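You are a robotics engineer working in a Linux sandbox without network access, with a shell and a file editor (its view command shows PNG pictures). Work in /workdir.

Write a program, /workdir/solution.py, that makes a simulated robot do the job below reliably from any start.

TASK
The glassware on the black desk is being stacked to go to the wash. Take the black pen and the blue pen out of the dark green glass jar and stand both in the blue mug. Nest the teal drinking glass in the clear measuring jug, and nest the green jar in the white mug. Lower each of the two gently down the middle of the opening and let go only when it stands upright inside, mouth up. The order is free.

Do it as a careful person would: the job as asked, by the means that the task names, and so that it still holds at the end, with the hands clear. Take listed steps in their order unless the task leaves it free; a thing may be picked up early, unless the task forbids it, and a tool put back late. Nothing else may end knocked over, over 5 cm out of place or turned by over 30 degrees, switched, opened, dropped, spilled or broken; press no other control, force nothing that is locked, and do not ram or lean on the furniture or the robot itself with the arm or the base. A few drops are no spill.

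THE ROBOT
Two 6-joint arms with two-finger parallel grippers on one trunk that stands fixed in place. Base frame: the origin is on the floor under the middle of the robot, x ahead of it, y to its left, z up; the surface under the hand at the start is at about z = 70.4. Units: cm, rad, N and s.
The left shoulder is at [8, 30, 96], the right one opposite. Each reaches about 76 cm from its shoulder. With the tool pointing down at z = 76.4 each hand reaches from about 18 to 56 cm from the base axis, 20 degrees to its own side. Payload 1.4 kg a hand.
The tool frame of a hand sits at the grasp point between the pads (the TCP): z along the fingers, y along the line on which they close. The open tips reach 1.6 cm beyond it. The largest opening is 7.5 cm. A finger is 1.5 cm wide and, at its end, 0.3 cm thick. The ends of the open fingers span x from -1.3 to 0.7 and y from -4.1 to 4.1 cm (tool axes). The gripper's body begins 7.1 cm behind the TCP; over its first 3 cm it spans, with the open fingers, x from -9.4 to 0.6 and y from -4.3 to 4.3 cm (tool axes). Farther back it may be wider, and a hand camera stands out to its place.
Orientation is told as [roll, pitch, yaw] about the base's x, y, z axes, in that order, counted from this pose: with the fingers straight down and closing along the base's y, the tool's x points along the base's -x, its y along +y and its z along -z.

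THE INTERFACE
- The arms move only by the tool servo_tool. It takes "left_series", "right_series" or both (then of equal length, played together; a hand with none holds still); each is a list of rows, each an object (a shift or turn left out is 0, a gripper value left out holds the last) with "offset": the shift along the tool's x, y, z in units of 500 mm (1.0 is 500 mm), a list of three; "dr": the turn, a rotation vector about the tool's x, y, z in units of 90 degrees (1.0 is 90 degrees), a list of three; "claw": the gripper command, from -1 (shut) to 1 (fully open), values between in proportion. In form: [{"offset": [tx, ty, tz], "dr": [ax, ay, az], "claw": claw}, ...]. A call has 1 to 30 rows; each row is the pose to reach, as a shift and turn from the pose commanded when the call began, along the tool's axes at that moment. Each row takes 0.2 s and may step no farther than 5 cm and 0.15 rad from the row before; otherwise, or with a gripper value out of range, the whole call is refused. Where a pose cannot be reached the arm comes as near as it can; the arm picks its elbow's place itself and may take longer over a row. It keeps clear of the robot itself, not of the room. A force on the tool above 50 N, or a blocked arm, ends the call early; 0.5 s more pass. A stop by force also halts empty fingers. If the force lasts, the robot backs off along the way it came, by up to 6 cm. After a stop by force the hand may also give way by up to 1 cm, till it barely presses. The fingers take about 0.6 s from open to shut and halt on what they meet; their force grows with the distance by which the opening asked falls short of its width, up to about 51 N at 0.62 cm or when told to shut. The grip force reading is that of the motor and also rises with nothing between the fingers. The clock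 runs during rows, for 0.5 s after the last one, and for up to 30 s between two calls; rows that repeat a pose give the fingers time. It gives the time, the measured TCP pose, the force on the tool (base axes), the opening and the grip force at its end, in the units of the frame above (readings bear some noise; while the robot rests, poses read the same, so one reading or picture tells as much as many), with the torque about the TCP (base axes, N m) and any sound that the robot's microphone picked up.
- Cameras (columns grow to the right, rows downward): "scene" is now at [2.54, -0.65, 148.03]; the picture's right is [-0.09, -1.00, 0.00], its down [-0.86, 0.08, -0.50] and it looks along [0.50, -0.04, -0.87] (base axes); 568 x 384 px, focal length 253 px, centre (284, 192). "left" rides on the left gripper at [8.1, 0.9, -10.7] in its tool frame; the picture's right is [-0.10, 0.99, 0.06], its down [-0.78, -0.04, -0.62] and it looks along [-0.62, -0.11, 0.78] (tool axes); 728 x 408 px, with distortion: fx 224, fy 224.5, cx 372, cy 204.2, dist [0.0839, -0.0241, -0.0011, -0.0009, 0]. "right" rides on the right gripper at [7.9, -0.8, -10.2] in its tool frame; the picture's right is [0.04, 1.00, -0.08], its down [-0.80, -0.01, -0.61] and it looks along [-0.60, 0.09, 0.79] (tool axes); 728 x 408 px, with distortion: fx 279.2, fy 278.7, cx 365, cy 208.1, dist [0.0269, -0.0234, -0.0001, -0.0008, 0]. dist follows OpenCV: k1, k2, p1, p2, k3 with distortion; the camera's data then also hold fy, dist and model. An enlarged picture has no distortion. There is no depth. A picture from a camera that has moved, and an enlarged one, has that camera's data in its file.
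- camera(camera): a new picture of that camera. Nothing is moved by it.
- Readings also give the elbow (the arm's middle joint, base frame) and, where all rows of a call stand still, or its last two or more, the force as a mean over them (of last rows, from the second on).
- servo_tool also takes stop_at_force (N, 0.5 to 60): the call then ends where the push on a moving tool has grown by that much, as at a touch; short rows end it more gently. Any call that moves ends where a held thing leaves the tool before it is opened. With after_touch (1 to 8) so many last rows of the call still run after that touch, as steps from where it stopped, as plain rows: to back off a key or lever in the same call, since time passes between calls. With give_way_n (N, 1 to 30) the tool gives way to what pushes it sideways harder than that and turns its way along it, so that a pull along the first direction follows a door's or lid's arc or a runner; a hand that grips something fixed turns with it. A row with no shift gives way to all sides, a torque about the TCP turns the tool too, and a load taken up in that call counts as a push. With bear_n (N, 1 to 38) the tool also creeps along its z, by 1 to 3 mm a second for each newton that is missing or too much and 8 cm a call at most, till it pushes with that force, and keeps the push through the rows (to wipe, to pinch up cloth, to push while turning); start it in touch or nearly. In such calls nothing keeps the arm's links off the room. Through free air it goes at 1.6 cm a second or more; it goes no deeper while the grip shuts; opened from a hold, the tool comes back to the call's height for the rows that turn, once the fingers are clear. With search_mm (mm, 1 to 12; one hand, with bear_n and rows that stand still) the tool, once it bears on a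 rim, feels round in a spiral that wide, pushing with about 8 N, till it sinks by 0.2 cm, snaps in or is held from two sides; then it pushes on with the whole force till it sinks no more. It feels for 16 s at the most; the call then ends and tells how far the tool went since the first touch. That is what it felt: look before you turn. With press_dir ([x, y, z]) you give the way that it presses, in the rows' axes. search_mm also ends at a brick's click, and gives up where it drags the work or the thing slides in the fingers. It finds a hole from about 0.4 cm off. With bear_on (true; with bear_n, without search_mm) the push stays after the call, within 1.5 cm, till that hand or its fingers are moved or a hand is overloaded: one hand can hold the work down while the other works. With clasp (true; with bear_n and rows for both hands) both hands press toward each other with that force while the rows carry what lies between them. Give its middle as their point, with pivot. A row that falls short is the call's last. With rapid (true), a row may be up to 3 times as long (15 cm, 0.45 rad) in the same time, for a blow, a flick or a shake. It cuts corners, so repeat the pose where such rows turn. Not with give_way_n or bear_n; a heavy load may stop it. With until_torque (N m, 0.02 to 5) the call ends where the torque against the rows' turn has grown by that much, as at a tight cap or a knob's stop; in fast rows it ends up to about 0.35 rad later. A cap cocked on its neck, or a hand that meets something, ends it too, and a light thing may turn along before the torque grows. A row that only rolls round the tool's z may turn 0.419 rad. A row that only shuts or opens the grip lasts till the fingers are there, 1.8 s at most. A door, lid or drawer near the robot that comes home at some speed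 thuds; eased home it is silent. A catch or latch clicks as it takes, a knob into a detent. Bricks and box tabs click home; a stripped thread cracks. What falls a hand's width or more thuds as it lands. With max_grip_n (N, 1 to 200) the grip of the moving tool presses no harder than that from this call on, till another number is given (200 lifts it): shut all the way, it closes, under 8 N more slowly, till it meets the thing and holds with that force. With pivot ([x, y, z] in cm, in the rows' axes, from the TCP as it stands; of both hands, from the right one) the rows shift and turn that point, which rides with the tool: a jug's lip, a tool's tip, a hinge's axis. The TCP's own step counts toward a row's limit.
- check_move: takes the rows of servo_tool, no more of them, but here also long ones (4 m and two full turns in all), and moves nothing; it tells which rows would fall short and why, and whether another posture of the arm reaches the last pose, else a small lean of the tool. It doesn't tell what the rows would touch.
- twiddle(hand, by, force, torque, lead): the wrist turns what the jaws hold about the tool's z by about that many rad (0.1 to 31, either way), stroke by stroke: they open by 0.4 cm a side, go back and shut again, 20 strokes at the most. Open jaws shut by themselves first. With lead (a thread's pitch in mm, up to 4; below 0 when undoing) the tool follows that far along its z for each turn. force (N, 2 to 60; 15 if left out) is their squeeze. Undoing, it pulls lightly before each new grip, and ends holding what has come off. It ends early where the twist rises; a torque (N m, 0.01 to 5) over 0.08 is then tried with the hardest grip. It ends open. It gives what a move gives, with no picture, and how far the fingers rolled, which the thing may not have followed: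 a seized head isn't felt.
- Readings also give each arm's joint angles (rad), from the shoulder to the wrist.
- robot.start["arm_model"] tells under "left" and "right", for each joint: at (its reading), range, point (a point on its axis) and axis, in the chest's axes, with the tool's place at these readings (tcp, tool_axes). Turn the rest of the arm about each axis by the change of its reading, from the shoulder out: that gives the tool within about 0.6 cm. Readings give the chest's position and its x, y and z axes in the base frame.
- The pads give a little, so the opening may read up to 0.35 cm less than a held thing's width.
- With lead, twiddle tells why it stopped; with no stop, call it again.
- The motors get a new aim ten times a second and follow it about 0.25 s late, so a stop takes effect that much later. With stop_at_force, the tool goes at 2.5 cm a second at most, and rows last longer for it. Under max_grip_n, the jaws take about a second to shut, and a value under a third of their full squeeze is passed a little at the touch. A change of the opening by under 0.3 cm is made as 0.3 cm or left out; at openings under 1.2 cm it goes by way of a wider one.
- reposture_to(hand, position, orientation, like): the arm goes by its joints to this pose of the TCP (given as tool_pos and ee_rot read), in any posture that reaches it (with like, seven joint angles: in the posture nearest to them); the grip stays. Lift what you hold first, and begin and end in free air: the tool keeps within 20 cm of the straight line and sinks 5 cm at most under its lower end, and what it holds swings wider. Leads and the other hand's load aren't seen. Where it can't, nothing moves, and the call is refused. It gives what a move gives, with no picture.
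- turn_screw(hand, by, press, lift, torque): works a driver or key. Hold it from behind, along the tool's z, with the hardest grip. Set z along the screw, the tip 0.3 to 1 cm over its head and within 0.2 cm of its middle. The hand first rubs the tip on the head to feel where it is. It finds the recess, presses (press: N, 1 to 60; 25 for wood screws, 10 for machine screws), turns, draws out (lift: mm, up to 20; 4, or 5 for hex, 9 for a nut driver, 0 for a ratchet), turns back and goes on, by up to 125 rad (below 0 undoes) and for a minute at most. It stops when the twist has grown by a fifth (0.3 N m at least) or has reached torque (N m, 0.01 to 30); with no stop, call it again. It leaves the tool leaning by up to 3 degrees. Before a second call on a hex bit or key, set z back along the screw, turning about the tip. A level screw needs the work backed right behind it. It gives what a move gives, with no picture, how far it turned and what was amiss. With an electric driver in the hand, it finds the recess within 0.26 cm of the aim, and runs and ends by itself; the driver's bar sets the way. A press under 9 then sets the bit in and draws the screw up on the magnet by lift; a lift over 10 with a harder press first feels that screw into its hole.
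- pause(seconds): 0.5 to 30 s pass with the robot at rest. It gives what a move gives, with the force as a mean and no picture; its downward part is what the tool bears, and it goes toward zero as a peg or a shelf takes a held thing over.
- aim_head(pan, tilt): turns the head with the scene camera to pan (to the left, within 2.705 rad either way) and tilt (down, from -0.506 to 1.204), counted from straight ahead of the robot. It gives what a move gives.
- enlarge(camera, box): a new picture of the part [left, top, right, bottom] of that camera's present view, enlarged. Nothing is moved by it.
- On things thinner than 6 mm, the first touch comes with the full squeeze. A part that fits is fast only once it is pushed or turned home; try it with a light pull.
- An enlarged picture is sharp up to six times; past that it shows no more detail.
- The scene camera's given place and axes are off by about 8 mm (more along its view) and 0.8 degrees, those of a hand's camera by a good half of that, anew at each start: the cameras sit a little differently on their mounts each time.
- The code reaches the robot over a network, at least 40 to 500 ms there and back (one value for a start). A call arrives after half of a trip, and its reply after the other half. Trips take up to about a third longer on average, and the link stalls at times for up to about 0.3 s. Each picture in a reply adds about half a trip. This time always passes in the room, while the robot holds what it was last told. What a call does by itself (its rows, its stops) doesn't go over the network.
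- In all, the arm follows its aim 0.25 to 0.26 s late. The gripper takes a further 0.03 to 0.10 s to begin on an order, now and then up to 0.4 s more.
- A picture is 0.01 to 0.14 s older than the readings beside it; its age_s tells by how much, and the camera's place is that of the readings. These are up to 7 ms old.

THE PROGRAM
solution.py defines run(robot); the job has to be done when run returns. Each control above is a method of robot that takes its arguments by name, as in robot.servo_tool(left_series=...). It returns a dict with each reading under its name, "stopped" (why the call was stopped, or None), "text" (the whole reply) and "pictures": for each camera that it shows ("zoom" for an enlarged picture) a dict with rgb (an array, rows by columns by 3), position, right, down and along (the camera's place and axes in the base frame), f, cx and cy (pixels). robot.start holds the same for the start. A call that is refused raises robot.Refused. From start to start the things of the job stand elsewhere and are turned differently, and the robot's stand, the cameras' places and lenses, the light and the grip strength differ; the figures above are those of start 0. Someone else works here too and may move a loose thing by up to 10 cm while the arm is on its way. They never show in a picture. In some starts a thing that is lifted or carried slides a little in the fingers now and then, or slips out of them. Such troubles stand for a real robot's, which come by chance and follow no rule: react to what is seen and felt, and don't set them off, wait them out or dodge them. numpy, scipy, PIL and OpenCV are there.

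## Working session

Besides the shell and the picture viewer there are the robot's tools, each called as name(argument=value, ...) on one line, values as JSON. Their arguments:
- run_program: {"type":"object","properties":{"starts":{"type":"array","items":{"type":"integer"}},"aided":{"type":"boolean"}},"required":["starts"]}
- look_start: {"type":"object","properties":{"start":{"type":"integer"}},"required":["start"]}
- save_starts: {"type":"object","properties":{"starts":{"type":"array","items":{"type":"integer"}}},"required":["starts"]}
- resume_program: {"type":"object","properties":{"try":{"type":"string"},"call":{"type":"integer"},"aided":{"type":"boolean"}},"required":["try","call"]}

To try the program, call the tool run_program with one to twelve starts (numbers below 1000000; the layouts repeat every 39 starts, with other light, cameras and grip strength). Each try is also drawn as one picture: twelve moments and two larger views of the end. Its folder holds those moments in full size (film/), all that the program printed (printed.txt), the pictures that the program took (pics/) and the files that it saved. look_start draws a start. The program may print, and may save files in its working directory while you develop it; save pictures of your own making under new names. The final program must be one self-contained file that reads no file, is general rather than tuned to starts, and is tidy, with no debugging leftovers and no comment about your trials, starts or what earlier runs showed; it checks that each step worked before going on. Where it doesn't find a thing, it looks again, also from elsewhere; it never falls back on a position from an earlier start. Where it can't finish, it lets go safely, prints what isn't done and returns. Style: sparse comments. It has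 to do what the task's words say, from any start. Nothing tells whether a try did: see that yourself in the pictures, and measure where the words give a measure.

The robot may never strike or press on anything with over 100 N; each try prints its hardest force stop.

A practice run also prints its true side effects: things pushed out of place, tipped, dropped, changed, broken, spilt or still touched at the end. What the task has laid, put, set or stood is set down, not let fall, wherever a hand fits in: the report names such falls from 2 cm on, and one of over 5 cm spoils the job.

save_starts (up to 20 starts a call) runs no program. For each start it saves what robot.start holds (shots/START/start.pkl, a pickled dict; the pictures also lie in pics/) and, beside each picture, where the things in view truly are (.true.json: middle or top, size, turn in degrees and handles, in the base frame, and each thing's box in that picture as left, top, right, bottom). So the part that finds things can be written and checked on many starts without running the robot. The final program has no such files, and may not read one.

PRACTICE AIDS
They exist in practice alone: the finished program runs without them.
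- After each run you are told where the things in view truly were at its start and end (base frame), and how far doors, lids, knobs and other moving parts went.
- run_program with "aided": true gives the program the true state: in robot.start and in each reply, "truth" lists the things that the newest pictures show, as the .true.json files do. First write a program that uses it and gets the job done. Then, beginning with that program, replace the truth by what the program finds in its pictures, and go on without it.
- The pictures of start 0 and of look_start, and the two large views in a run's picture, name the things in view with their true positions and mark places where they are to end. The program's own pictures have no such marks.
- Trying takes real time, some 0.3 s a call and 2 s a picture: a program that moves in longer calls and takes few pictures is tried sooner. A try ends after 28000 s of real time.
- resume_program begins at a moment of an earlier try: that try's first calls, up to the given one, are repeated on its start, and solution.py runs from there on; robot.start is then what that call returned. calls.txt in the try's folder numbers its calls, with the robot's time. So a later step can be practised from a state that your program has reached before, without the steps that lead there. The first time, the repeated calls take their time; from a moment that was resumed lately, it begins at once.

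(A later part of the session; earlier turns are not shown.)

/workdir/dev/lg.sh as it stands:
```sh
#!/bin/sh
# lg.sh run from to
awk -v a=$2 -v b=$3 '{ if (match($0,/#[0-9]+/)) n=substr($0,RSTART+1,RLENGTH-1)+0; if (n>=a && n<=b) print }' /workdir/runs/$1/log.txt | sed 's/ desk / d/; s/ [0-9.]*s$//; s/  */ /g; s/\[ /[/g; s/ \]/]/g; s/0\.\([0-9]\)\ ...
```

```bash
cd /workdir; cat src/g_job.py | sed -n 1,420p
```

```text
# --------------------------------------------------------------------------------------- job

WALL_OPENING, PEN_OPENING = 4.0, 2.5
PEN_SEEN, PEN_CERTAIN, PEN_LEANS = 0.25, 0.38, (0.17, 0.33, 0.48)
Grasp = namedtuple('Grasp', 'cost side tool lift opening spot')


def wall_grips(kind, height, pitches, walls, depths):
    """Tool poses, in the vessel's frame, that pinch its left or right wall at most this deep."""
    shape = SHAPES[kind]
    outer, inner = shape.mouth * height, (shape.mouth - shape.wall) * height
    depths = np.linspace(1, 0.1, 45)[:, None] * depths
    backs = depths * np.tan(pitches)
    fronts = 1.3 * np.cos(pitches) + ((depths - 1.3 * np.sin(pitches)) * np.tan(0.75 - pitches)).clip(0)
    # The inner finger spans a chord of the rim; squeezed on a long one, the vessel would swing.
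    deepest = (backs + fronts < 1.2 * inner).argmax(0), np.arange(len(pitches))
    back, front, depth = backs[deepest], fronts[deepest], depths[deepest]
    middle = (outer + np.sqrt(inner**2 - (back + front)**2 / 4)) / 2
    return (pose(vec(0, walls * middle, height), vec(-walls * (shape.mouth - shape.foot), 0, 0))
            @ tool_pose(vec((back - front) / 2, 0, -depth), 0, pitches) @ pose((-0.5, 0, -1.6)))


def desk_grips(grips, spins, opening, radius):
    """Grips spun about the axis of a lying thing, with the fingers kept above the desk; and their cost."""
    grips, balls = pose(turn=vec(0, 0, spins))[:, None] @ grips, finger_balls(opening)
    excess = ((apply(grips, balls[:, :3])[..., 0] + balls[:, 3]).max(-1) - radius).clip(0)
    return moved(grips, vec(-excess, 0, 0)), 150 * excess**2 + 15 * spins[:, None]**2


def vessel_balls(kind, frame):
    """Balls that cover a vessel, given its scaled pose."""
    radius = SHAPES[kind].mouth * norm(frame[:3, 2])
    return np.c_[apply(frame, vec(0, 0, [0.15, 0.5, 0.85])), np.full(3, radius)]


def pen_clearance(tools, opening, pens, radius):
    """Cost of the fingers or their rail coming near these pens."""
    balls = np.vstack([finger_balls(opening), vec(-0.7, np.arange(-3, 4, 1.5), -7, 1.3), (-0.7, 0, -5, 1.3)])
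    gaps = [(segment_gap(apply(tools, balls[:, :3]), pen) - balls[:, 3]).min(-1) - radius for pen in pens]
    return sum(25 * (1 - gap / 0.7).clip(0)**2 for gap in gaps)


def best_heading(planner, foot, grips, rise, spare):
    """For each grip on a vessel that stands at foot, the best tool pose and its cost."""
    turns = np.arange(-1.32, 1.33, 0.11)
    tools = pose(foot, vec(0, 0, bearing(foot - shoulder(planner.side)) + turns))[:, None] @ grips
    cost = planner.cost(tools, spare) + planner.cost(moved(tools, rise * UP), spare) + 3 * turns[:, None]**2
    return tools[cost.argmin(0), np.arange(len(grips))], cost.min(0)


class Job:
    def __init__(self, robot):
        self.rig = Rig(robot)
        self.world = self.rig.world
        self.troubles = (Setback, robot.Refused)
        self.origins, self.done, self.shaken = {}, set(), False
        self.pen_grip = self.bare_desk = None

    # Vessels

    def dodge(self, kind, tools):
        """The shift that the fingers need to clear the nest's rim, for tools that seat the vessel."""
        world, edges = self.world, finger_edges('left')[0]
        points = apply(tools, edges - np.sign(edges) * (0, FULL_OPENING / 2 - 0.6, 0)) - world.mouth(NESTS[kind])
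        excess = (norm(points[..., :2], axis=-1) - world.bores(NESTS[kind])[1]) * (points[..., 2] < 0.2)
        worst = np.take_along_axis(points, excess.argmax(-1)[..., None, None], -2)[..., 0, :]
        return -unit(worst * (1, 1, 0)) * excess.max(-1, keepdims=True).clip(0)

    def vessel_grasp(self, kind, pens=()):
        """The best hand and tool pose to take a vessel for its nest, after their cost."""
        world, target, options = self.world, NESTS[kind], []
        pitches, walls, depths = grid(np.arange(0.1, 1.41, 0.05), (1, -1), (2.4, 2.0, 1.6, 1.25))
        grips = wall_grips(kind, world.height(kind), pitches, walls, depths)
        dodges = norm(self.dodge(kind, pose(world.seat(target)) @ grips), axis=1)
        awkward = (25 * (pitches - 0.4)**2 + 150 * (pitches - 0.95).clip(0)**2 + 15 * (2.4 - depths)**2
                   + 50 * dodges**2)
        for side in SIDES:
            planner = self.rig.planner(side, WALL_OPENING, laden=False)
            tools, cost = best_heading(planner, world.foot(kind), grips, 4, [kind])
            cost += awkward + pen_clearance(tools, WALL_OPENING, pens, world.pen_size()[1])
            cost += best_heading(planner, world.seat(target), grips, world.height(target) + 1.5, [kind, target])[1]
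            options.append((cost.min(), side, tools[cost.argmin()]))
            log('plan', kind, side, cost.min().round(1), pitches[cost.argmin()].round(2), walls[cost.argmin()], depths[cost.argmin()], dodges[cost.argmin()].round(2))
        return min(options, key=lambda option: option[0])

    def pick_vessel(self, kind):
        rig, world = self.rig, self.world
        for _ in range(4):
            axis = world.mouth(kind) - world.foot(kind)
            rig.watch((world.middle(kind) + world.middle(NESTS[kind])) / 2)
            rig.locate(NESTS[kind])
            rig.locate(kind)
            if not world.fallen(kind):
                break
            if axis @ (world.mouth(kind) - world.foot(kind)) < -world.height(kind)**2 / 2:
                world.reverse(kind)
            self.raise_fallen(kind)
        else:
            raise Impasse('the %s still lies on its side' % NAMES[kind])
        if kind in world.homes.values():
            self.find_pens(rig.circle(kind), kind)
        cost, side, tool = self.vessel_grasp(kind, world.mates(None, kind))
        if cost > IMPOSSIBLE:
            raise Impasse('the %s is out of reach' % NAMES[kind])
        self.origins[kind] = world.foot(kind)
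        self.take_vessel(kind, side, tool, 4 * UP, WALL_OPENING)
        rig.heft(side, 3.5)

    def take_vessel(self, kind, side, tool, lift, opening):
        """Grasp a vessel with this tool pose, coming from lift away."""
        rig, world, planned = self.rig, self.world, self.world.ends(kind)
        rig.asked[side] = opening
        rig.travel(side, moved(tool, lift), [kind])
        rig.settle(side, moved(tool, lift), 0.3)
        if rig.inspect([kind], 0.3)[1] or norm(world.mouth(kind) - planned[1]) > 1.5:
            raise Setback('the %s has been moved' % NAMES[kind])
        turn = np.cross(unit(planned[1] - planned[0]), unit(world.mouth(kind) - world.foot(kind)))
        tool = pose(world.mouth(kind), turn) @ pose(-planned[1]) @ tool
        rig.settle(side, moved(tool, 0.83 * lift), 0.15)
        if rig.descend(side, tool) > 0.7:
            raise Setback('the fingers came down on the ' + NAMES[kind])
        rig.settle(side, tool)
        rig.clasp(side, 200 if opening == WALL_OPENING else 30)
        if not EMPTY < rig.opening(side) < (1.5 if opening == WALL_OPENING else opening):
            if world.fallen(kind):  # its two ends look alike, and this may have been the closed one
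                world.reverse(kind)
            raise Setback('the fingers missed the ' + NAMES[kind])
        world.take(kind, side, rig.tool(side))
        rig.loads[side] = vessel_balls(kind, inv(rig.tool(side)) @ world.frame(kind, rig.tools))

    def track(self, kind, slack, *others):
        """Update a held vessel's pose; return those of the other vessels that are not seen."""
        rig, world = self.rig, self.world
        side = world.held[kind][0]
        if rig.opening(side) < EMPTY:
            raise Setback('the %s slipped out' % NAMES[kind])
        missing = rig.inspect([kind, *others], slack)[1]
        if kind in missing:
            raise Setback('lost sight of the %s in the hand' % NAMES[kind])
        rig.loads[side] = vessel_balls(kind, inv(rig.tool(side)) @ world.frame(kind, rig.tools))
        log('held', kind, world.vessel(kind, rig.tools)[:3, 3] - world.seat(NESTS[kind]), np.degrees(leaning(world.vessel(kind, rig.tools)[:3, 2])), world.state[world.at[kind]], rig.opening(side))
        return missing

    def upright_at(self, kind, foot):
        """The tool pose that holds the vessel upright there."""
        vessel = self.world.vessel(kind, self.rig.tools)
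        return (pose(foot) @ inv(pose(vessel[:3, 3], leaning(vessel[:3, 2])))
                @ self.rig.tool(self.world.held[kind][0]))

    def carry(self, kind, foot, rise, spare=()):
        side, tool = self.world.held[kind][0], self.upright_at(kind, foot)
        grip = inv(pose(foot, (0, 0, bearing(tool[:3, 1]) - np.pi / 2))) @ tool
        tool = best_heading(self.rig.planner(side), foot, grip[None], rise, spare)[0][0]
        self.rig.travel(side, moved(tool, rise * UP), spare)

    def set_down(self, kind, floor):
        """Let go of a vessel that rests at this height."""
        rig, world = self.rig, self.world
        side, (x, y, _) = world.held[kind][0], world.vessel(kind, rig.tools)[:3, 3]
        rig.release(side, rig.opening(side) + 1)
        world.leave(kind, vec(x, y, floor))
        rig.rise(side, 6.5)

    def lower_vessel(self, kind):
        rig, world, target = self.rig, self.world, NESTS[kind]
        side, depth = world.held[kind][0], (world.mouth(target) - world.seat(target))[2]

        def at(rise):
            seated = self.upright_at(kind, world.seat(target))
            return moved(seated, rise * UP + (rise < 2) * self.dodge(kind, seated).clip(-0.8, 0.8))

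        def check(slack):
            """The vessel's distance from the nest's axis, its height over the floor, and its tilt."""
            if self.track(kind, slack, target):
                raise Setback('the %s has been moved' % NAMES[target])
            vessel = world.vessel(kind, rig.tools)
            way = vessel[:3, 3] - world.seat(target)
            return norm(way[:2]), way[2], norm(leaning(vessel[:3, 2]))

        self.track(kind, 0.3)
        rig.locate(target)
        self.carry(kind, world.seat(target), depth + 2.5, [target])
        for swing in (-0.7, 0.3):
            rig.watch(world.mouth(target), swing)
            check(0.2)
        for count in range(5):
            rig.settle(side, at(depth + 0.8))
            aside, _, tilt = check(0.1)
            if aside < (0.3 if target == 'jug' else 0.11) + 0.02 * count and tilt < 0.025:
                break
        for rise, step in ((depth - 1.5, 0.8), (depth / 2, 1.5), (1.0, 1.5), (-0.35, 0.5)):
            rig.descend(side, at(rise), step)
            aside, above, tilt = check(0.1)
            if aside > 1 + (rise < 2) or above > max(rise, 0) + 0.9 or tilt > 0.1:
                raise Setback('the %s caught in the %s' % (NAMES[kind], NAMES[target]))
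        if above > 0.2:
            rig.descend(side, at(-0.35), 0.5)
        self.set_down(kind, world.seat(target)[2])

    def nest(self, kind):
        rig, world, target = self.rig, self.world, NESTS[kind]
        self.done.discard(kind)
        if kind not in world.held and not world.nested(kind):
            self.pick_vessel(kind)
        if kind in world.held:
            self.lower_vessel(kind)
        rig.watch(world.middle(target))
        offset = world.foot(kind) - world.foot(target)
        views = rig.locate(target)
        world.leave(kind, world.foot(target) + offset)
        world.confirm(views, [kind], 0.15)
        if not world.shows_nested(views, kind):
            rig.refind(kind)
            raise Setback('the %s is not in the %s' % (NAMES[kind], NAMES[target]))
        self.done.add(kind)

    # Pens

    def find_pens(self, views, kind):
        """Fit the pens that should stand in this vessel; return their merits."""
        world, merits = self.world, {}
        names = [name for name in PENS if world.homes[name] == kind]
        for name in names:
            world.pens.pop(name, None)
        for name in names:
            world.pens[name], merits[name] = world.standing_pen(views, name, kind)
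        return merits

    def stand_costs(self, planner, grips):
        """The cost of standing a pen in the blue mug, for each tool pose in the pen's frame."""
        world = self.world
        return np.min([best_heading(planner, world.seat('blue'), pose((-4 * lean, 0, 0), (0, lean, 0)) @ grips,
                                    world.height('blue') + 2, ['blue'])[1] for lean in PEN_LEANS], 0)

    def pen_grasp(self, side, name):
        """The best tool poses to take a standing pen and draw it out, after their cost."""
        world, planner = self.world, self.rig.planner(side, PEN_OPENING)
        kind, (foot, top) = world.homes[name], world.pens[name]
        axis, mouth, slopes = unit(top - foot), world.mouth(kind), np.arange(0.1, 1.95, 0.1)
        turns, picks, downs, tips = grid(np.arange(-1.8, 1.81, 0.15), np.arange(len(slopes)),
                                         (1.1, 1.5, 1.9), (0, 0.15, 0.3, 0.45))
        headings, pitches = bearing(top - shoulder(side)) + turns, slopes[picks]
        tools = (pose(top - downs[:, None] * axis, leaning(axis)) @ tool_pose((0, 0, 0), headings, pitches)
                 @ pose(vec(0.15, 0, 0.6 * np.sin(pitches)**2 - 0.95)))
        inside = axis * (mouth[2] - foot[2]) / axis[2]
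        # On its way out the pen may tip toward the arm, which then need not reach so far.
        pull = np.array([pose(foot + inside + part / 2 * (mouth - foot - inside),
                              part * tips[:, None] * level(headings - np.pi / 2))
                         @ pose(part * (inside + 2 * axis) - foot - inside) @ tools
                         for part in (0, 0.23, 0.45, 0.7, 1)])
        openings, mates = np.linspace(0.9, PEN_OPENING, 3), world.mates(name, kind)
        crowding = np.max([pen_clearance(tools, opening, mates, world.pen_size()[1]) for opening in openings], 0)
        # Crowded pens wait until the jar is nested, since there the wrist can turn freely.
        crowding = 2 * crowding + IMPOSSIBLE * (crowding > 20) * (kind == 'jar' and not world.nested(kind))
        balls = np.vstack([finger_balls(opening) for opening in openings])
        centres = apply(tools, balls[:, :3]) - mouth
        rim = (np.hypot(norm(centres[..., :2], axis=-1) - world.bores(kind)[1], centres[..., 2].clip(0))
               - balls[:, 3]).min(-1)
        stands = self.stand_costs(planner, tool_pose((world.pen_size()[0] - 1.5) * UP, 0, slopes))
        cost = (planner.cost(np.array([tools, moved(tools, 5 * axis), pull[-1]]), [kind]).sum(0)
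                + stands[picks] + 3 * turns**2 + 20 * tips + 10 * (pitches - 0.5)**2
                + 10 * (1.9 - downs) + 25 * (1 - rim / 0.8).clip(0)**2 + IMPOSSIBLE * (rim < 0.1) + crowding)
        best = cost.argmin()
        log('plan', name, side, cost[best].round(1), np.array([turns[best], pitches[best], downs[best], tips[best], rim[best], (crowding + 0 * rim)[best]]))
        return cost[best], pull[:, best]

    def pick_pen(self, kind):
        """Draw the handier pen out of this vessel."""
        rig, world = self.rig, self.world
        (cost, (tool, *pull)), side, name = min(
            ((self.pen_grasp(side, name), side, name) for side in SIDES for name in PENS
             if world.homes[name] == kind), key=lambda option: option[0][0])
        if cost > IMPOSSIBLE:
            raise Impasse('the %s is out of reach' % name)
        ends = world.pens[name]
        shift = self.take_pen(name, side, tool, 5 * unit(ends[1] - ends[0]), PEN_OPENING)
        stood = world.foot(kind)
        rig.nudge(side, moved(pull[0], shift))
        if rig.inspect([kind], 0.3)[1] or norm(world.foot(kind) - stood) > 1.5:
            rig.descend(side, moved(tool, shift), 0.8)
            rig.release(side, PEN_OPENING)
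            world.homes[name], world.pens[name] = kind, ends
            raise Setback('the %s came along with the %s' % (NAMES[kind], name))
        log('pulled', world.foot(kind) - stood)
        for stage in pull[1:]:
            rig.nudge(side, moved(stage, shift), pace=1.0)

    def take_pen(self, name, side, tool, lift, opening):
        """Grasp a pen with this tool pose, coming from lift away; return the correction that it took."""
        rig, world, planned = self.rig, self.world, self.world.pens[name]
        lying = world.fallen(name)
        kind = 'blue' if lying else world.homes[name]
        rig.asked[side] = opening
        rig.travel(side, moved(tool, lift), [kind])
        rig.settle(side, moved(tool, lift), 0.3)
        views, missing = rig.inspect([kind], 0.3, planned)
        if missing:
            raise Setback('the %s has been moved' % NAMES[kind])
        ends, merit = world.sighted_pen(views[-1], name)
        shift = (ends[1] - planned[1]) * (merit > PEN_SEEN) * (1, 1, not lying)
        if norm(shift) > 1.3:
            raise Setback('the %s has moved' % name)
        tool = moved(tool, shift + 0.8 * lying * UP)
        rig.settle(side, moved(tool, lift))
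        if rig.descend(side, tool) > 0.7:
            raise Setback('the fingers met something over the ' + name)
        rig.settle(side, tool)
        if lying:
            rig.descend(side, moved(tool, -1.4 * UP), 0.5)
        rig.clasp(side, 25)
        if not 0.35 < rig.opening(side) < 1.45:
            raise Setback('the fingers missed the ' + name)
        self.pen_grip = apply(inv(rig.tool(side)), world.pens.pop(name)) * (1, 0, 1)
        world.homes[name], rig.loads[side] = side, np.c_[along(self.pen_grip, 8), np.ones(8)]
        return shift

    def pen_stand(self, side, name, kind):
        """The best tool pose that stands the held pen in a vessel, leaning out of the way to the jar."""
        world, planner, grip = self.world, self.rig.planner(side, PEN_OPENING), self.pen_grip
        seat, radius, mates = world.seat(kind), world.pen_size()[1], world.mates(name, kind)
        turns, ways, leans = grid(np.arange(-1.2, 1.21, 0.12), np.arange(16) * np.pi / 8, PEN_LEANS)
        down, depth, (floor, mouth) = grip[0] - grip[1], (world.mouth(kind) - seat)[2], world.bores(kind) - radius
        offsets = np.minimum(mouth - 0.6 - depth * np.tan(leans), 0.8)
        tools = (pose(seat + offsets[:, None] * level(ways), leans[:, None] * level(ways + np.pi / 2))
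                 @ tool_pose((0, 0, 0), bearing(seat - shoulder(side)) + turns, np.arctan2(down[0], down[2]))
                 @ pose(-grip[0]))
        cost = (planner.cost(np.array([tools, moved(tools, (depth + 3) * UP)]), [kind]).sum(0)
                + 3 * turns**2 + 30 * leans + IMPOSSIBLE * (offsets < -floor)
                + pen_clearance(tools, PEN_OPENING, mates, radius))
        pens = apply(tools, along(grip, 12))
        for mate in mates:
            swept = np.concatenate([pens + rise * UP for rise in (0, 3, 6, 9, 12)], 1)
            cost += 40 * (1 - segment_gap(swept, mate).min(1) / 2).clip(0)**2
        if not world.nested('jar'):
            centres, radii = body_balls(*self.vessel_grasp('jar')[1:], WALL_OPENING)
            resting = pens[:, 7:] + 1.5 * level(ways)[:, None]
            cost += 30 * (1 - (norm(resting[:, :, None] - centres, axis=-1) - radii).min((1, 2)) / 5).clip(0)**2
        log('stand', cost.min().round(1), turns[cost.argmin()].round(2), ways[cost.argmin()].round(2), leans[cost.argmin()])
        return tools[cost.argmin()]

    def stand_pen(self, name, kind):
        rig, world, side = self.rig, self.world, self.world.homes[name]
        self.find_pens(rig.locate(kind), kind)
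        seat, tool = world.seat(kind), self.pen_stand(side, name, kind)
        rise = world.mouth(kind) - seat + 3 * UP
        rig.travel(side, moved(tool, rise), [kind])
        rig.watch(world.mouth(kind))
        views, missing = rig.inspect([kind], 0.3, apply(rig.tool(side), self.pen_grip))
        if missing or norm(world.seat(kind) - seat) > 2:
            raise Setback('the %s has been moved' % NAMES[kind])
        if rig.opening(side) < EMPTY:
            raise Setback('the %s slipped out' % name)
        ends, merit = world.held_pen(views, name, rig.tool(side), self.pen_grip)
        slips, axis = apply(inv(rig.tool(side)), ends) - self.pen_grip, unit(np.diff(self.pen_grip, axis=0))
        slips = (slips - slips @ axis.T * axis) * (merit > PEN_SEEN)
        self.pen_grip = self.pen_grip + slips
        log('held pen', merit, slips.ravel(), rig.opening(side))
        if norm(slips[0]) > 2.5:
            raise Setback('the %s has swung in the fingers' % name)
        tool = moved(tool, world.seat(kind) - seat) @ pose(-0.7 * slips[0] - 0.3 * slips[1])
        rig.settle(side, moved(tool, rise), 0.2)
        short = rig.descend(side, moved(tool, 0.8 * UP), 2.5)
        if short > 2.5:
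            raise Setback('the %s met something on its way down' % name)
        if not short:
            rig.descend(side, moved(tool, -0.4 * UP), 0.7)
        rig.release(side, PEN_OPENING)
        world.homes[name], world.pens[name] = kind, apply(tool, self.pen_grip)
        rig.nudge(side, rig.tool(side) @ pose(5 * axis[0]))

    def check_pens(self):
        rig, world = self.rig, self.world
        rig.watch(world.mouth('blue'))
        merits = self.find_pens(rig.locate('blue'), 'blue')
        if min(merits.values(), default=1) < PEN_CERTAIN:
            merits = self.find_pens(rig.circle('blue'), 'blue')
        for name, merit in merits.items():
            if merit < PEN_CERTAIN:
                self.seek_pen(name)
        self.done |= {name for name in merits if world.homes[name] == 'blue'}

    def move_pens(self):
        rig, world = self.rig, self.world
        self.done -= set(PENS)
        self.bare_desk = self.bare_desk or rig.overlook()
        for _ in range(7):
            for name in PENS:
                if world.homes[name] in SIDES:
                    self.stand_pen(name, 'blue')
            for name in PENS:
                if world.homes[name] not in SHAPES:
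                    self.seek_pen(name)
            self.check_pens()
            kinds = set(world.homes.values()) & set(SHAPES) - {'blue'}
            lying = [name for name in PENS if world.fallen(name)]
            if kinds:
                kind = kinds.pop()
                merits = self.find_pens(rig.circle(kind), kind)
                if min(merits.values()) < PEN_SEEN:
                    self.seek_pen(min(merits, key=merits.get))
                else:
                    self.pick_pen(kind)
            elif lying:
                self.raise_fallen(lying[0])
            else:
                break
        if not self.done >= set(PENS):
            raise Impasse('not in the blue mug: ' + ', '.join(set(PENS) - self.done))

    # Things that have fallen

    def seek_pen(self, name):
        """Look for a pen on the desk, in the blue mug and in the vessels near its last known place."""
        rig, world = self.rig, self.world
        last = world.pens[name]
        views = [rig.overlook()] + [rig.look(side, last, 20) for side in SIDES]
        for view in views[1:]:
            world.observe(view)
        ends, merit = world.lying_pen(views, name, self.bare_desk)
        for _ in range(3):
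```

```bash
cd /workdir; sed -n 420,630p src/g_job.py
```

```text
        for _ in range(3):
            guess = ends.mean(0)
            for view in rig.flank(guess, 20, ends):
                world.observe(view)
                views.append(view)
            ends, merit = world.lying_pen(views, name, self.bare_desk)
            if norm(ends.mean(0) - guess) < 3:
                break
        options = [(PEN_CERTAIN - 0.03, None, last), (merit - 0.2, 'desk', ends)]
        for kind in SHAPES:
            if (kind == 'blue' or norm((world.foot(kind) - last[0])[:2]) < 9) and not world.fallen(kind):
                world.homes[name] = kind
                options.append((self.find_pens(rig.circle(kind), kind)[name], kind, world.pens[name]))
        _, world.homes[name], world.pens[name] = max(options, key=lambda option: option[0])
        log('seek', name, [(round(float(merit), 2), home) for merit, home, _ in options], world.pens[name].ravel())

    def free_spots(self, thing):
        """The place where a thing lies, and places between the vessels that look bare."""
        world, view = self.world, self.rig.overlook()
        corners = np.array([world.ends(thing).mean(0), *self.origins.values(), *map(world.foot, SHAPES)])
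        spots = np.vstack([corners, world.rng.dirichlet(np.full(len(corners), 0.3), 600) @ corners])
        spots[:, 2] = world.desk
        angles, radii = grid(np.arange(24) * np.pi / 12, (1, 2, 3, 4, 5))
        patches = spots[:, None] + radii[:, None] * level(angles)
        pixels = view.project(patches)
        shades, shown = sample(view.image, pixels).max(-1), view.shows(pixels) & view.unhidden(patches)
        bare = ((shades > 2.2 * np.median(shades[shown]) + 5) & shown).sum(1) < 2
        roomy = self.rig.planner('left').gaps(spots[:, None] + 5 * UP, np.array([4.0]), [thing]) > 1
        return np.vstack([spots[0], spots[bare & roomy & (world.desk_margin(spots) > 7)][:30]])

    def end_grasps(self, thing, frames, spots):
        """For each frame of a lying thing, the best grasp at its top that lets a hand stand it up."""
        world, radius, options = self.world, self.world.radius(thing), []
        if thing in PENS:
            pitches, downs = grid(np.arange(0.8, 1.95, 0.12), (1.5, 3.5))
            grips = tool_pose(vec(0, 0, world.pen_size()[0] - downs), 0, pitches) @ pose((0.15, 0, radius - 1.6))
            opening, spins, lifts = PEN_OPENING, np.arange(-0.3, 0.31, 0.15), np.tile(4 * UP, (len(frames), 1))
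        else:
            pitches, walls = grid(np.arange(0.7, 1.36, 0.08), (1, -1))
            grips = wall_grips(thing, world.height(thing), pitches, walls, 2.2 + 0 * walls)
            opening, spins, lifts = WALL_OPENING, np.arange(-1, 1.01, 0.2), 3.5 * frames[:, :3, 2]
        spun, awkward = desk_grips(grips, spins, opening, radius)
        tools = frames[:, None, None] @ spun
        for side in SIDES:
            planner = self.rig.planner(side, opening, laden=False)
            stands = np.array([self.stand_costs(planner, grips)] if thing in PENS else
                              [best_heading(planner, spot, grips, 4, [thing])[1] + 100 * (pitches - 1).clip(0)**2
                               for spot in spots])
            costs = (planner.cost(tools, [thing]) + planner.cost(moved(tools, lifts[:, None, None]), [thing])
                     + awkward + stands.min(0))
            picks = [np.unravel_index(cost.argmin(), cost.shape) for cost in costs]
            options.append([Grasp(cost[pick], side, tool[pick], lift, opening, spots[stands[:, pick[1]].argmin()])
                            for cost, tool, lift, pick in zip(costs, tools, lifts, picks)])
        return [min(pair, key=lambda grasp: grasp.cost) for pair in zip(*options)]

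    def middle_grasp(self, thing):
        """The best grasp across the middle of a lying thing."""
        ends, radius, opening, options = self.world.ends(thing), self.world.radius(thing), PEN_OPENING, []
        if thing in NESTS:
            ends, opening = along(ends, 5)[[0, 3]], FULL_OPENING
        pitches, parts = grid(np.arange(1.2, 2.75, 0.1), (0.2, 0.35, 0.5, 0.65, 0.8))
        grips = (tool_pose(vec(0, 0, parts * norm(ends[1] - ends[0])), 0, pitches)
                 @ pose((0.15, 0, min(radius, 1) - 1.6)))
        grips, awkward = desk_grips(grips, np.arange(-0.6, 0.61, 0.15), opening, radius)
        tools = axis_frame(np.array([ends, ends[::-1]]))[:, None, None] @ grips
        for side in SIDES:
            planner = self.rig.planner(side, opening, laden=False)
            cost = (planner.cost(np.array([tools, tools @ pose((0, 0, -3.5 - radius))]), [thing]).sum(0) + awkward
                    + 2 * posture(side, tools).angles[..., 5]**2 + 100 * (parts - 0.5)**2)
            tool = tools.reshape(-1, 4, 4)[cost.argmin()]
            options.append(Grasp(cost.min(), side, tool, -(3.5 + radius) * tool[:3, 2], opening, None))
        return min(options, key=lambda grasp: grasp.cost)

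    def better_lay(self, thing, grasp, spots):
        """The best move on the desk for a thing that is held across its middle, so that its top can be taken."""
        world, ends = self.world, self.world.ends(thing)
        places, turns = grid(np.arange(len(spots)), np.arange(-2.4, 2.41, 0.4))
        moves = world.rng.permutation(pose(spots[places], vec(0, 0, turns)) @ pose(-spots[0]))
        tools, planner = moves @ grasp.tool, self.rig.planner(grasp.side, grasp.opening)
        planner.load = np.c_[apply(inv(grasp.tool), along(ends, 8)), np.full(8, world.radius(thing))]
        costs = planner.cost(np.array([tools, moves @ moved(grasp.tool, grasp.lift)]), [thing]).sum(0)
        moves, costs = moves[costs < 80][:60], costs[costs < 80][:60]
        if not len(moves):
            raise Impasse('no room on the desk for the ' + NAMES[thing])
        costs += [later.cost for later in self.end_grasps(thing, axis_frame(apply(moves, ends)), spots)]
        log('lay', len(costs), costs.min(), apply(moves[costs.argmin()], ends).ravel())
        return moves[costs.argmin()]

    def raise_fallen(self, thing):
        """Take up a lying pen, or stand a lying vessel up; if it lies awkwardly, only lay it better."""
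        rig, world, spots = self.rig, self.world, self.free_spots(thing)
        ends, take = world.ends(thing), self.take_pen if thing in PENS else self.take_vessel
        cost, side, tool, lift, opening, spot = grasp = min(
            self.end_grasps(thing, axis_frame(ends)[None], spots)[0], self.middle_grasp(thing),
            key=lambda option: option.cost + 70 * (option.spot is None))
        log('fallen', thing, len(spots), cost, side, tool[:3, 2], spot)
        if cost > IMPOSSIBLE:
            raise Impasse('the %s lies out of reach' % NAMES[thing])
        if spot is not None:
            take(thing, side, tool, lift, opening)
            rig.rise(side, 5)
            if thing in NESTS:
                self.origins[thing] = spot
                self.put_back()
            return
        move = self.better_lay(thing, grasp, spots)
        take(thing, side, tool, lift, opening)
        goal, ends = move @ rig.tool(side), apply(move, ends)
        try:
            rig.rise(side, 3)
            rig.travel(side, moved(goal, 3 * UP))
            rig.descend(side, goal, 0.8)
        except self.troubles:
            self.let_go()
            raise
        rig.release(side, rig.opening(side) + 1.5)
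        if thing in PENS:
            world.homes[thing], world.pens[thing] = 'desk', ends
        else:
            world.leave(thing, ends[0], unit(ends[1] - ends[0]))
        rig.nudge(side, moved(goal, move[:3, :3] @ lift))

    # The whole

    def note_loss(self, side):
        """What this hand held is taken to lie below it."""
        rig, world = self.rig, self.world
        for kind, (holder, _) in list(world.held.items()):
            if holder == side:
                world.leave(kind, vec(*world.vessel(kind, rig.tools)[:2, 3], world.desk))
                if world.nested(kind):
                    world.leave(kind, world.seat(NESTS[kind]))
        for name in PENS:
            if world.homes[name] == side:
                world.homes[name], world.pens[name] = None, apply(rig.tool(side), self.pen_grip)

    def recover(self):
        """Note what has left the fingers, and lift the hands clear."""
        rig = self.rig
        for side in SIDES:
            if rig.asked[side] == 0:
                rig.grip(side, 0)
                if rig.loads[side] is None or rig.opening(side) < EMPTY:
                    rig.release(side, rig.opening(side) + 1.5)
            if rig.loads[side] is None:
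                self.note_loss(side)
            rig.back_off(side)

    def put_back(self):
        """Return what is still held to where it came from."""
        rig, world = self.rig, self.world
        for kind, (side, _) in list(world.held.items()):
            self.carry(kind, self.origins[kind], 4)
            rig.watch(self.origins[kind] + 8 * UP)
            for _ in range(2):
                rig.inspect([kind], 0.3)
                rig.settle(side, self.upright_at(kind, self.origins[kind] + 2 * UP), 0.3)
            rig.descend(side, self.upright_at(kind, self.origins[kind] - 0.4 * UP), 0.8)
            self.set_down(kind, world.desk)
        for name in PENS:
            if world.homes[name] in SIDES:
                self.stand_pen(name, 'jar')

    def let_go(self):
        """As a last resort, lower what is held until it rests on something, and open the hand."""
        rig = self.rig
        for side in SIDES:
            if rig.loads[side] is not None:
                lowest = (apply(rig.tool(side), rig.loads[side][:, :3])[:, 2] - rig.loads[side][:, 3]).min()
                rig.descend(side, moved(rig.tool(side), (self.world.desk - lowest - 2) * UP))
                rig.release(side, rig.opening(side) + 1.5)
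                rig.rise(side, 6.5)

    def attempt(self, step, *things):
        """Try a step a few times; return whether it worked."""
        for _ in range(4):
            try:
                if self.shaken:
                    self.recover()
                self.shaken = False
                step(*things)
                return True
            except self.troubles as trouble:
                print(trouble)
                self.shaken = True
                if isinstance(trouble, Impasse):
                    break
        return False

    def work(self):
        if not self.attempt(self.rig.survey):
            return
        # Each further round checks that all still holds, and takes up what is left.
        for _ in range(4):
            before = set(self.done)
            for step in ((self.nest, 'glass'), (self.move_pens,), (self.nest, 'jar')):
                if not self.attempt(*step) and not self.attempt(self.put_back):
                    self.attempt(self.let_go)
                    return
            if before == self.done == {*PENS, *NESTS}:
                return


def run(robot):
    job = Job(robot)
    job.work()
    undone = [NAMES[thing] for thing in (*PENS, *NESTS) if thing not in job.done]
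    print('Not done: ' + ', '.join(undone) if undone else 'Done.')
```

```bash
cd /workdir/dev; sh lg.sh 029_start32 120 420 170 | grep -v -e nudge -e 'obs #' -e route | grep -e pen -e '>>' -e '!!' -e seek | head -90
```

```text
 . #120 plan blue pen left 311.4 [0.15 1.2 1.1 0.15 2.21 288.57]
 . #120 plan black pen left 6.7 [-0. 1.1 1.9 0.15 1.39 0.]
 . #120 plan blue pen right 2259.8 [0.15 1.7 1.1 0.45 2.11 271.05]
 . #120 plan black pen right 1545.0 [0.3 1.7 1.1 0.45 2.32 0.]
 pen #125 black pen 0.64 [71.67 15.08 76.59 71.84 15.33 93.16] lean 1 [(9.6, 12)]
 pen #145 black pen 0.42 [61.15 9.39 89.63 62.9 7.52 106.01] lean 9 [(1.7, 11), (8.1, 14), (11.8, 22)]
 . #147 held pen 0.41727281389275844 [-0.12 0.06 0.24 -0.04 0.06 0.08] 1.19
 pen #162 black pen 0.47 [61.37 9.12 76.7 63.29 6.44 92.96] lean 11 [(7.9, 21), (10.7, 16), (9.8, 18)]
 pen #167 blue pen 0.66 [72.84 14.69 76.57 78.66 15.36 92.11] lean 21 [(8.5, 14), (7.3, 11), (9.6, 12), (10.9, 14), (8.2, 13)]
 . #173 plan blue pen left 294.7 [-0. 1.8 1.1 0.15 1.44 0.]
 . #173 plan blue pen right 4887.7 [-0. 1.9 1.9 0.45 0.53 0.]
>> #173 the blue pen is out of reach
 pen #184 blue pen 0.63 [72.66 15.41 76.55 78.61 15.35 92.07] lean 21 [(11.3, 15), (7.4, 12), (8.3, 13), (8.5, 14), (10.0, 14)]
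 pen #291 black pen 0.48 [61.58 8.8 76.59 63.39 6.21 92.92] lean 11 [(10.6, 21), (12.1, 16), (6.3, 18)]
 pen #295 blue pen 0.18 [41.32 12.09 77.58 47.48 15.06 92.74] lean 24 [(7.5, 17), (-0.5, 12), (1.9, 13), (0.3, 13), (3.7, 13)]
 pen #304 blue pen 0.61 [64.71 19.27 76. 49.81 11.89 76.] lean 90 [(0.7, 8), (1.4, 14), (9.2, 14)]
 pen #304 blue pen 0.46 [61.28 17.8 76.01 46.56 10.07 76.01] lean 90 [(0.1, 4), (1.5, 10), (5.4, 10), (0.8, 13), (0.0, 0)]
 pen #304 blue pen 0.44 [63.09 18.66 76.01 48.28 11.1 76.01] lean 90 [(0.3, 6), (1.5, 12), (6.3, 12), (0.1, 15), (0.0, 0), (-0.2, 15), (0.0, 0)]
 pen #317 blue pen -0.00 [62.05 8.82 76.57 63.23 6.2 92.95] lean 10 [(2.7, 22), (-1.1, 16), (-0.8, 18), (1.1, 20), (-0.8, 19)]
 pen #317 black pen 0.23 [60.89 7.85 76.57 62.73 5.63 92.95] lean 10 [(3.0, 19), (10.2, 15), (0.6, 18), (2.7, 19), (4.8, 18)]
 pen #326 blue pen 0.15 [43.59 13.08 76.56 48.28 15.27 92.37] lean 18 [(6.3, 13), (3.6, 10), (-1.1, 10), (-0.4, 10), (2.4, 10)]
 pen #334 blue pen 0.25 [41.46 12.05 77.55 47.57 15.1 92.71] lean 24 [(7.1, 16), (1.0, 11), (2.5, 12), (3.0, 12), (3.7, 13)]
 . #340 seek blue pen [(0.35, None), (0.24, 'desk'), (-0.0, 'blue'), (0.15, 'white'), (0.25, 'jar')] [41.32 12.09 77.58 47.48 15.06 92.74]
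 pen #343 blue pen 0.58 [64.05 19.08 75.98 49.22 11.56 75.98] lean 90 [(0.4, 7), (1.2, 13), (7.2, 13)]
 pen #343 blue pen 0.48 [63.86 19.02 75.99 49.09 11.4 75.99] lean 90 [(0.4, 7), (1.0, 13), (6.6, 13), (-0.6, 16), (0.0, 0)]
 pen #352 blue pen 0.01 [62.08 8.75 76.56 63.21 6.26 92.96] lean 9 [(2.9, 22), (-0.5, 16), (-0.9, 18), (1.3, 20), (-0.8, 19)]
 pen #352 black pen 0.23 [63.14 8.88 76.56 61.58 6.46 92.93] lean 10 [(8.3, 22), (1.1, 16), (4.0, 18), (3.4, 20), (9.5, 19)]
 pen #361 blue pen 0.13 [43.49 12.94 76.54 48.26 15.27 92.29] lean 19 [(6.4, 13), (3.0, 10), (-1.1, 10), (-0.2, 10), (1.6, 10)]
 pen #369 blue pen 0.29 [41.45 12.12 77.54 47.58 15.14 92.68] lean 24 [(6.6, 16), (0.4, 11), (3.4, 12), (4.3, 12), (5.1, 13)]
 . #375 seek blue pen [(0.35, None), (0.28, 'desk'), (0.01, 'blue'), (0.13, 'white'), (0.29, 'jar')] [41.32 12.09 77.58 47.48 15.06 92.74]
 pen #378 black pen 0.51 [61.7 8.96 76.54 63.41 6.25 92.84] lean 11 [(10.0, 21), (12.1, 16), (8.2, 18)]
>> #380 not in the blue mug: blue pen
 pen #390 blue pen 0.59 [64.3 19.23 75.96 49.48 11.72 75.96] lean 90 [(0.7, 7), (1.2, 14), (8.0, 13)]
 pen #390 blue pen 0.49 [62.07 18.47 75.97 47.53 10.42 75.97] lean 90 [(0.5, 5), (1.8, 12), (5.5, 11), (1.0, 14), (0.0, 0)]
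 pen #399 blue pen -0.00 [62.2 8.8 76.54 63.18 6.23 92.92] lean 10 [(2.6, 22), (-1.1, 16), (-0.9, 18), (1.1, 20), (-0.8, 19)]
 pen #399 black pen 0.24 [63.12 8.83 76.54 61.58 6.48 92.91] lean 10 [(8.3, 22), (0.9, 16), (4.4, 18), (2.9, 20), (10.3, 19)]
 pen #408 blue pen 0.16 [44.35 13.27 76.53 48.29 15.32 92.54] lean 15 [(5.7, 13), (3.8, 10), (-0.9, 10), (-0.3, 10), (2.7, 10)]
 pen #416 blue pen 0.21 [41.31 12.21 77.52 47.5 15.12 92.66] lean 24 [(5.5, 17), (-0.1, 12), (2.1, 13), (2.8, 13), (4.8, 13)]
```

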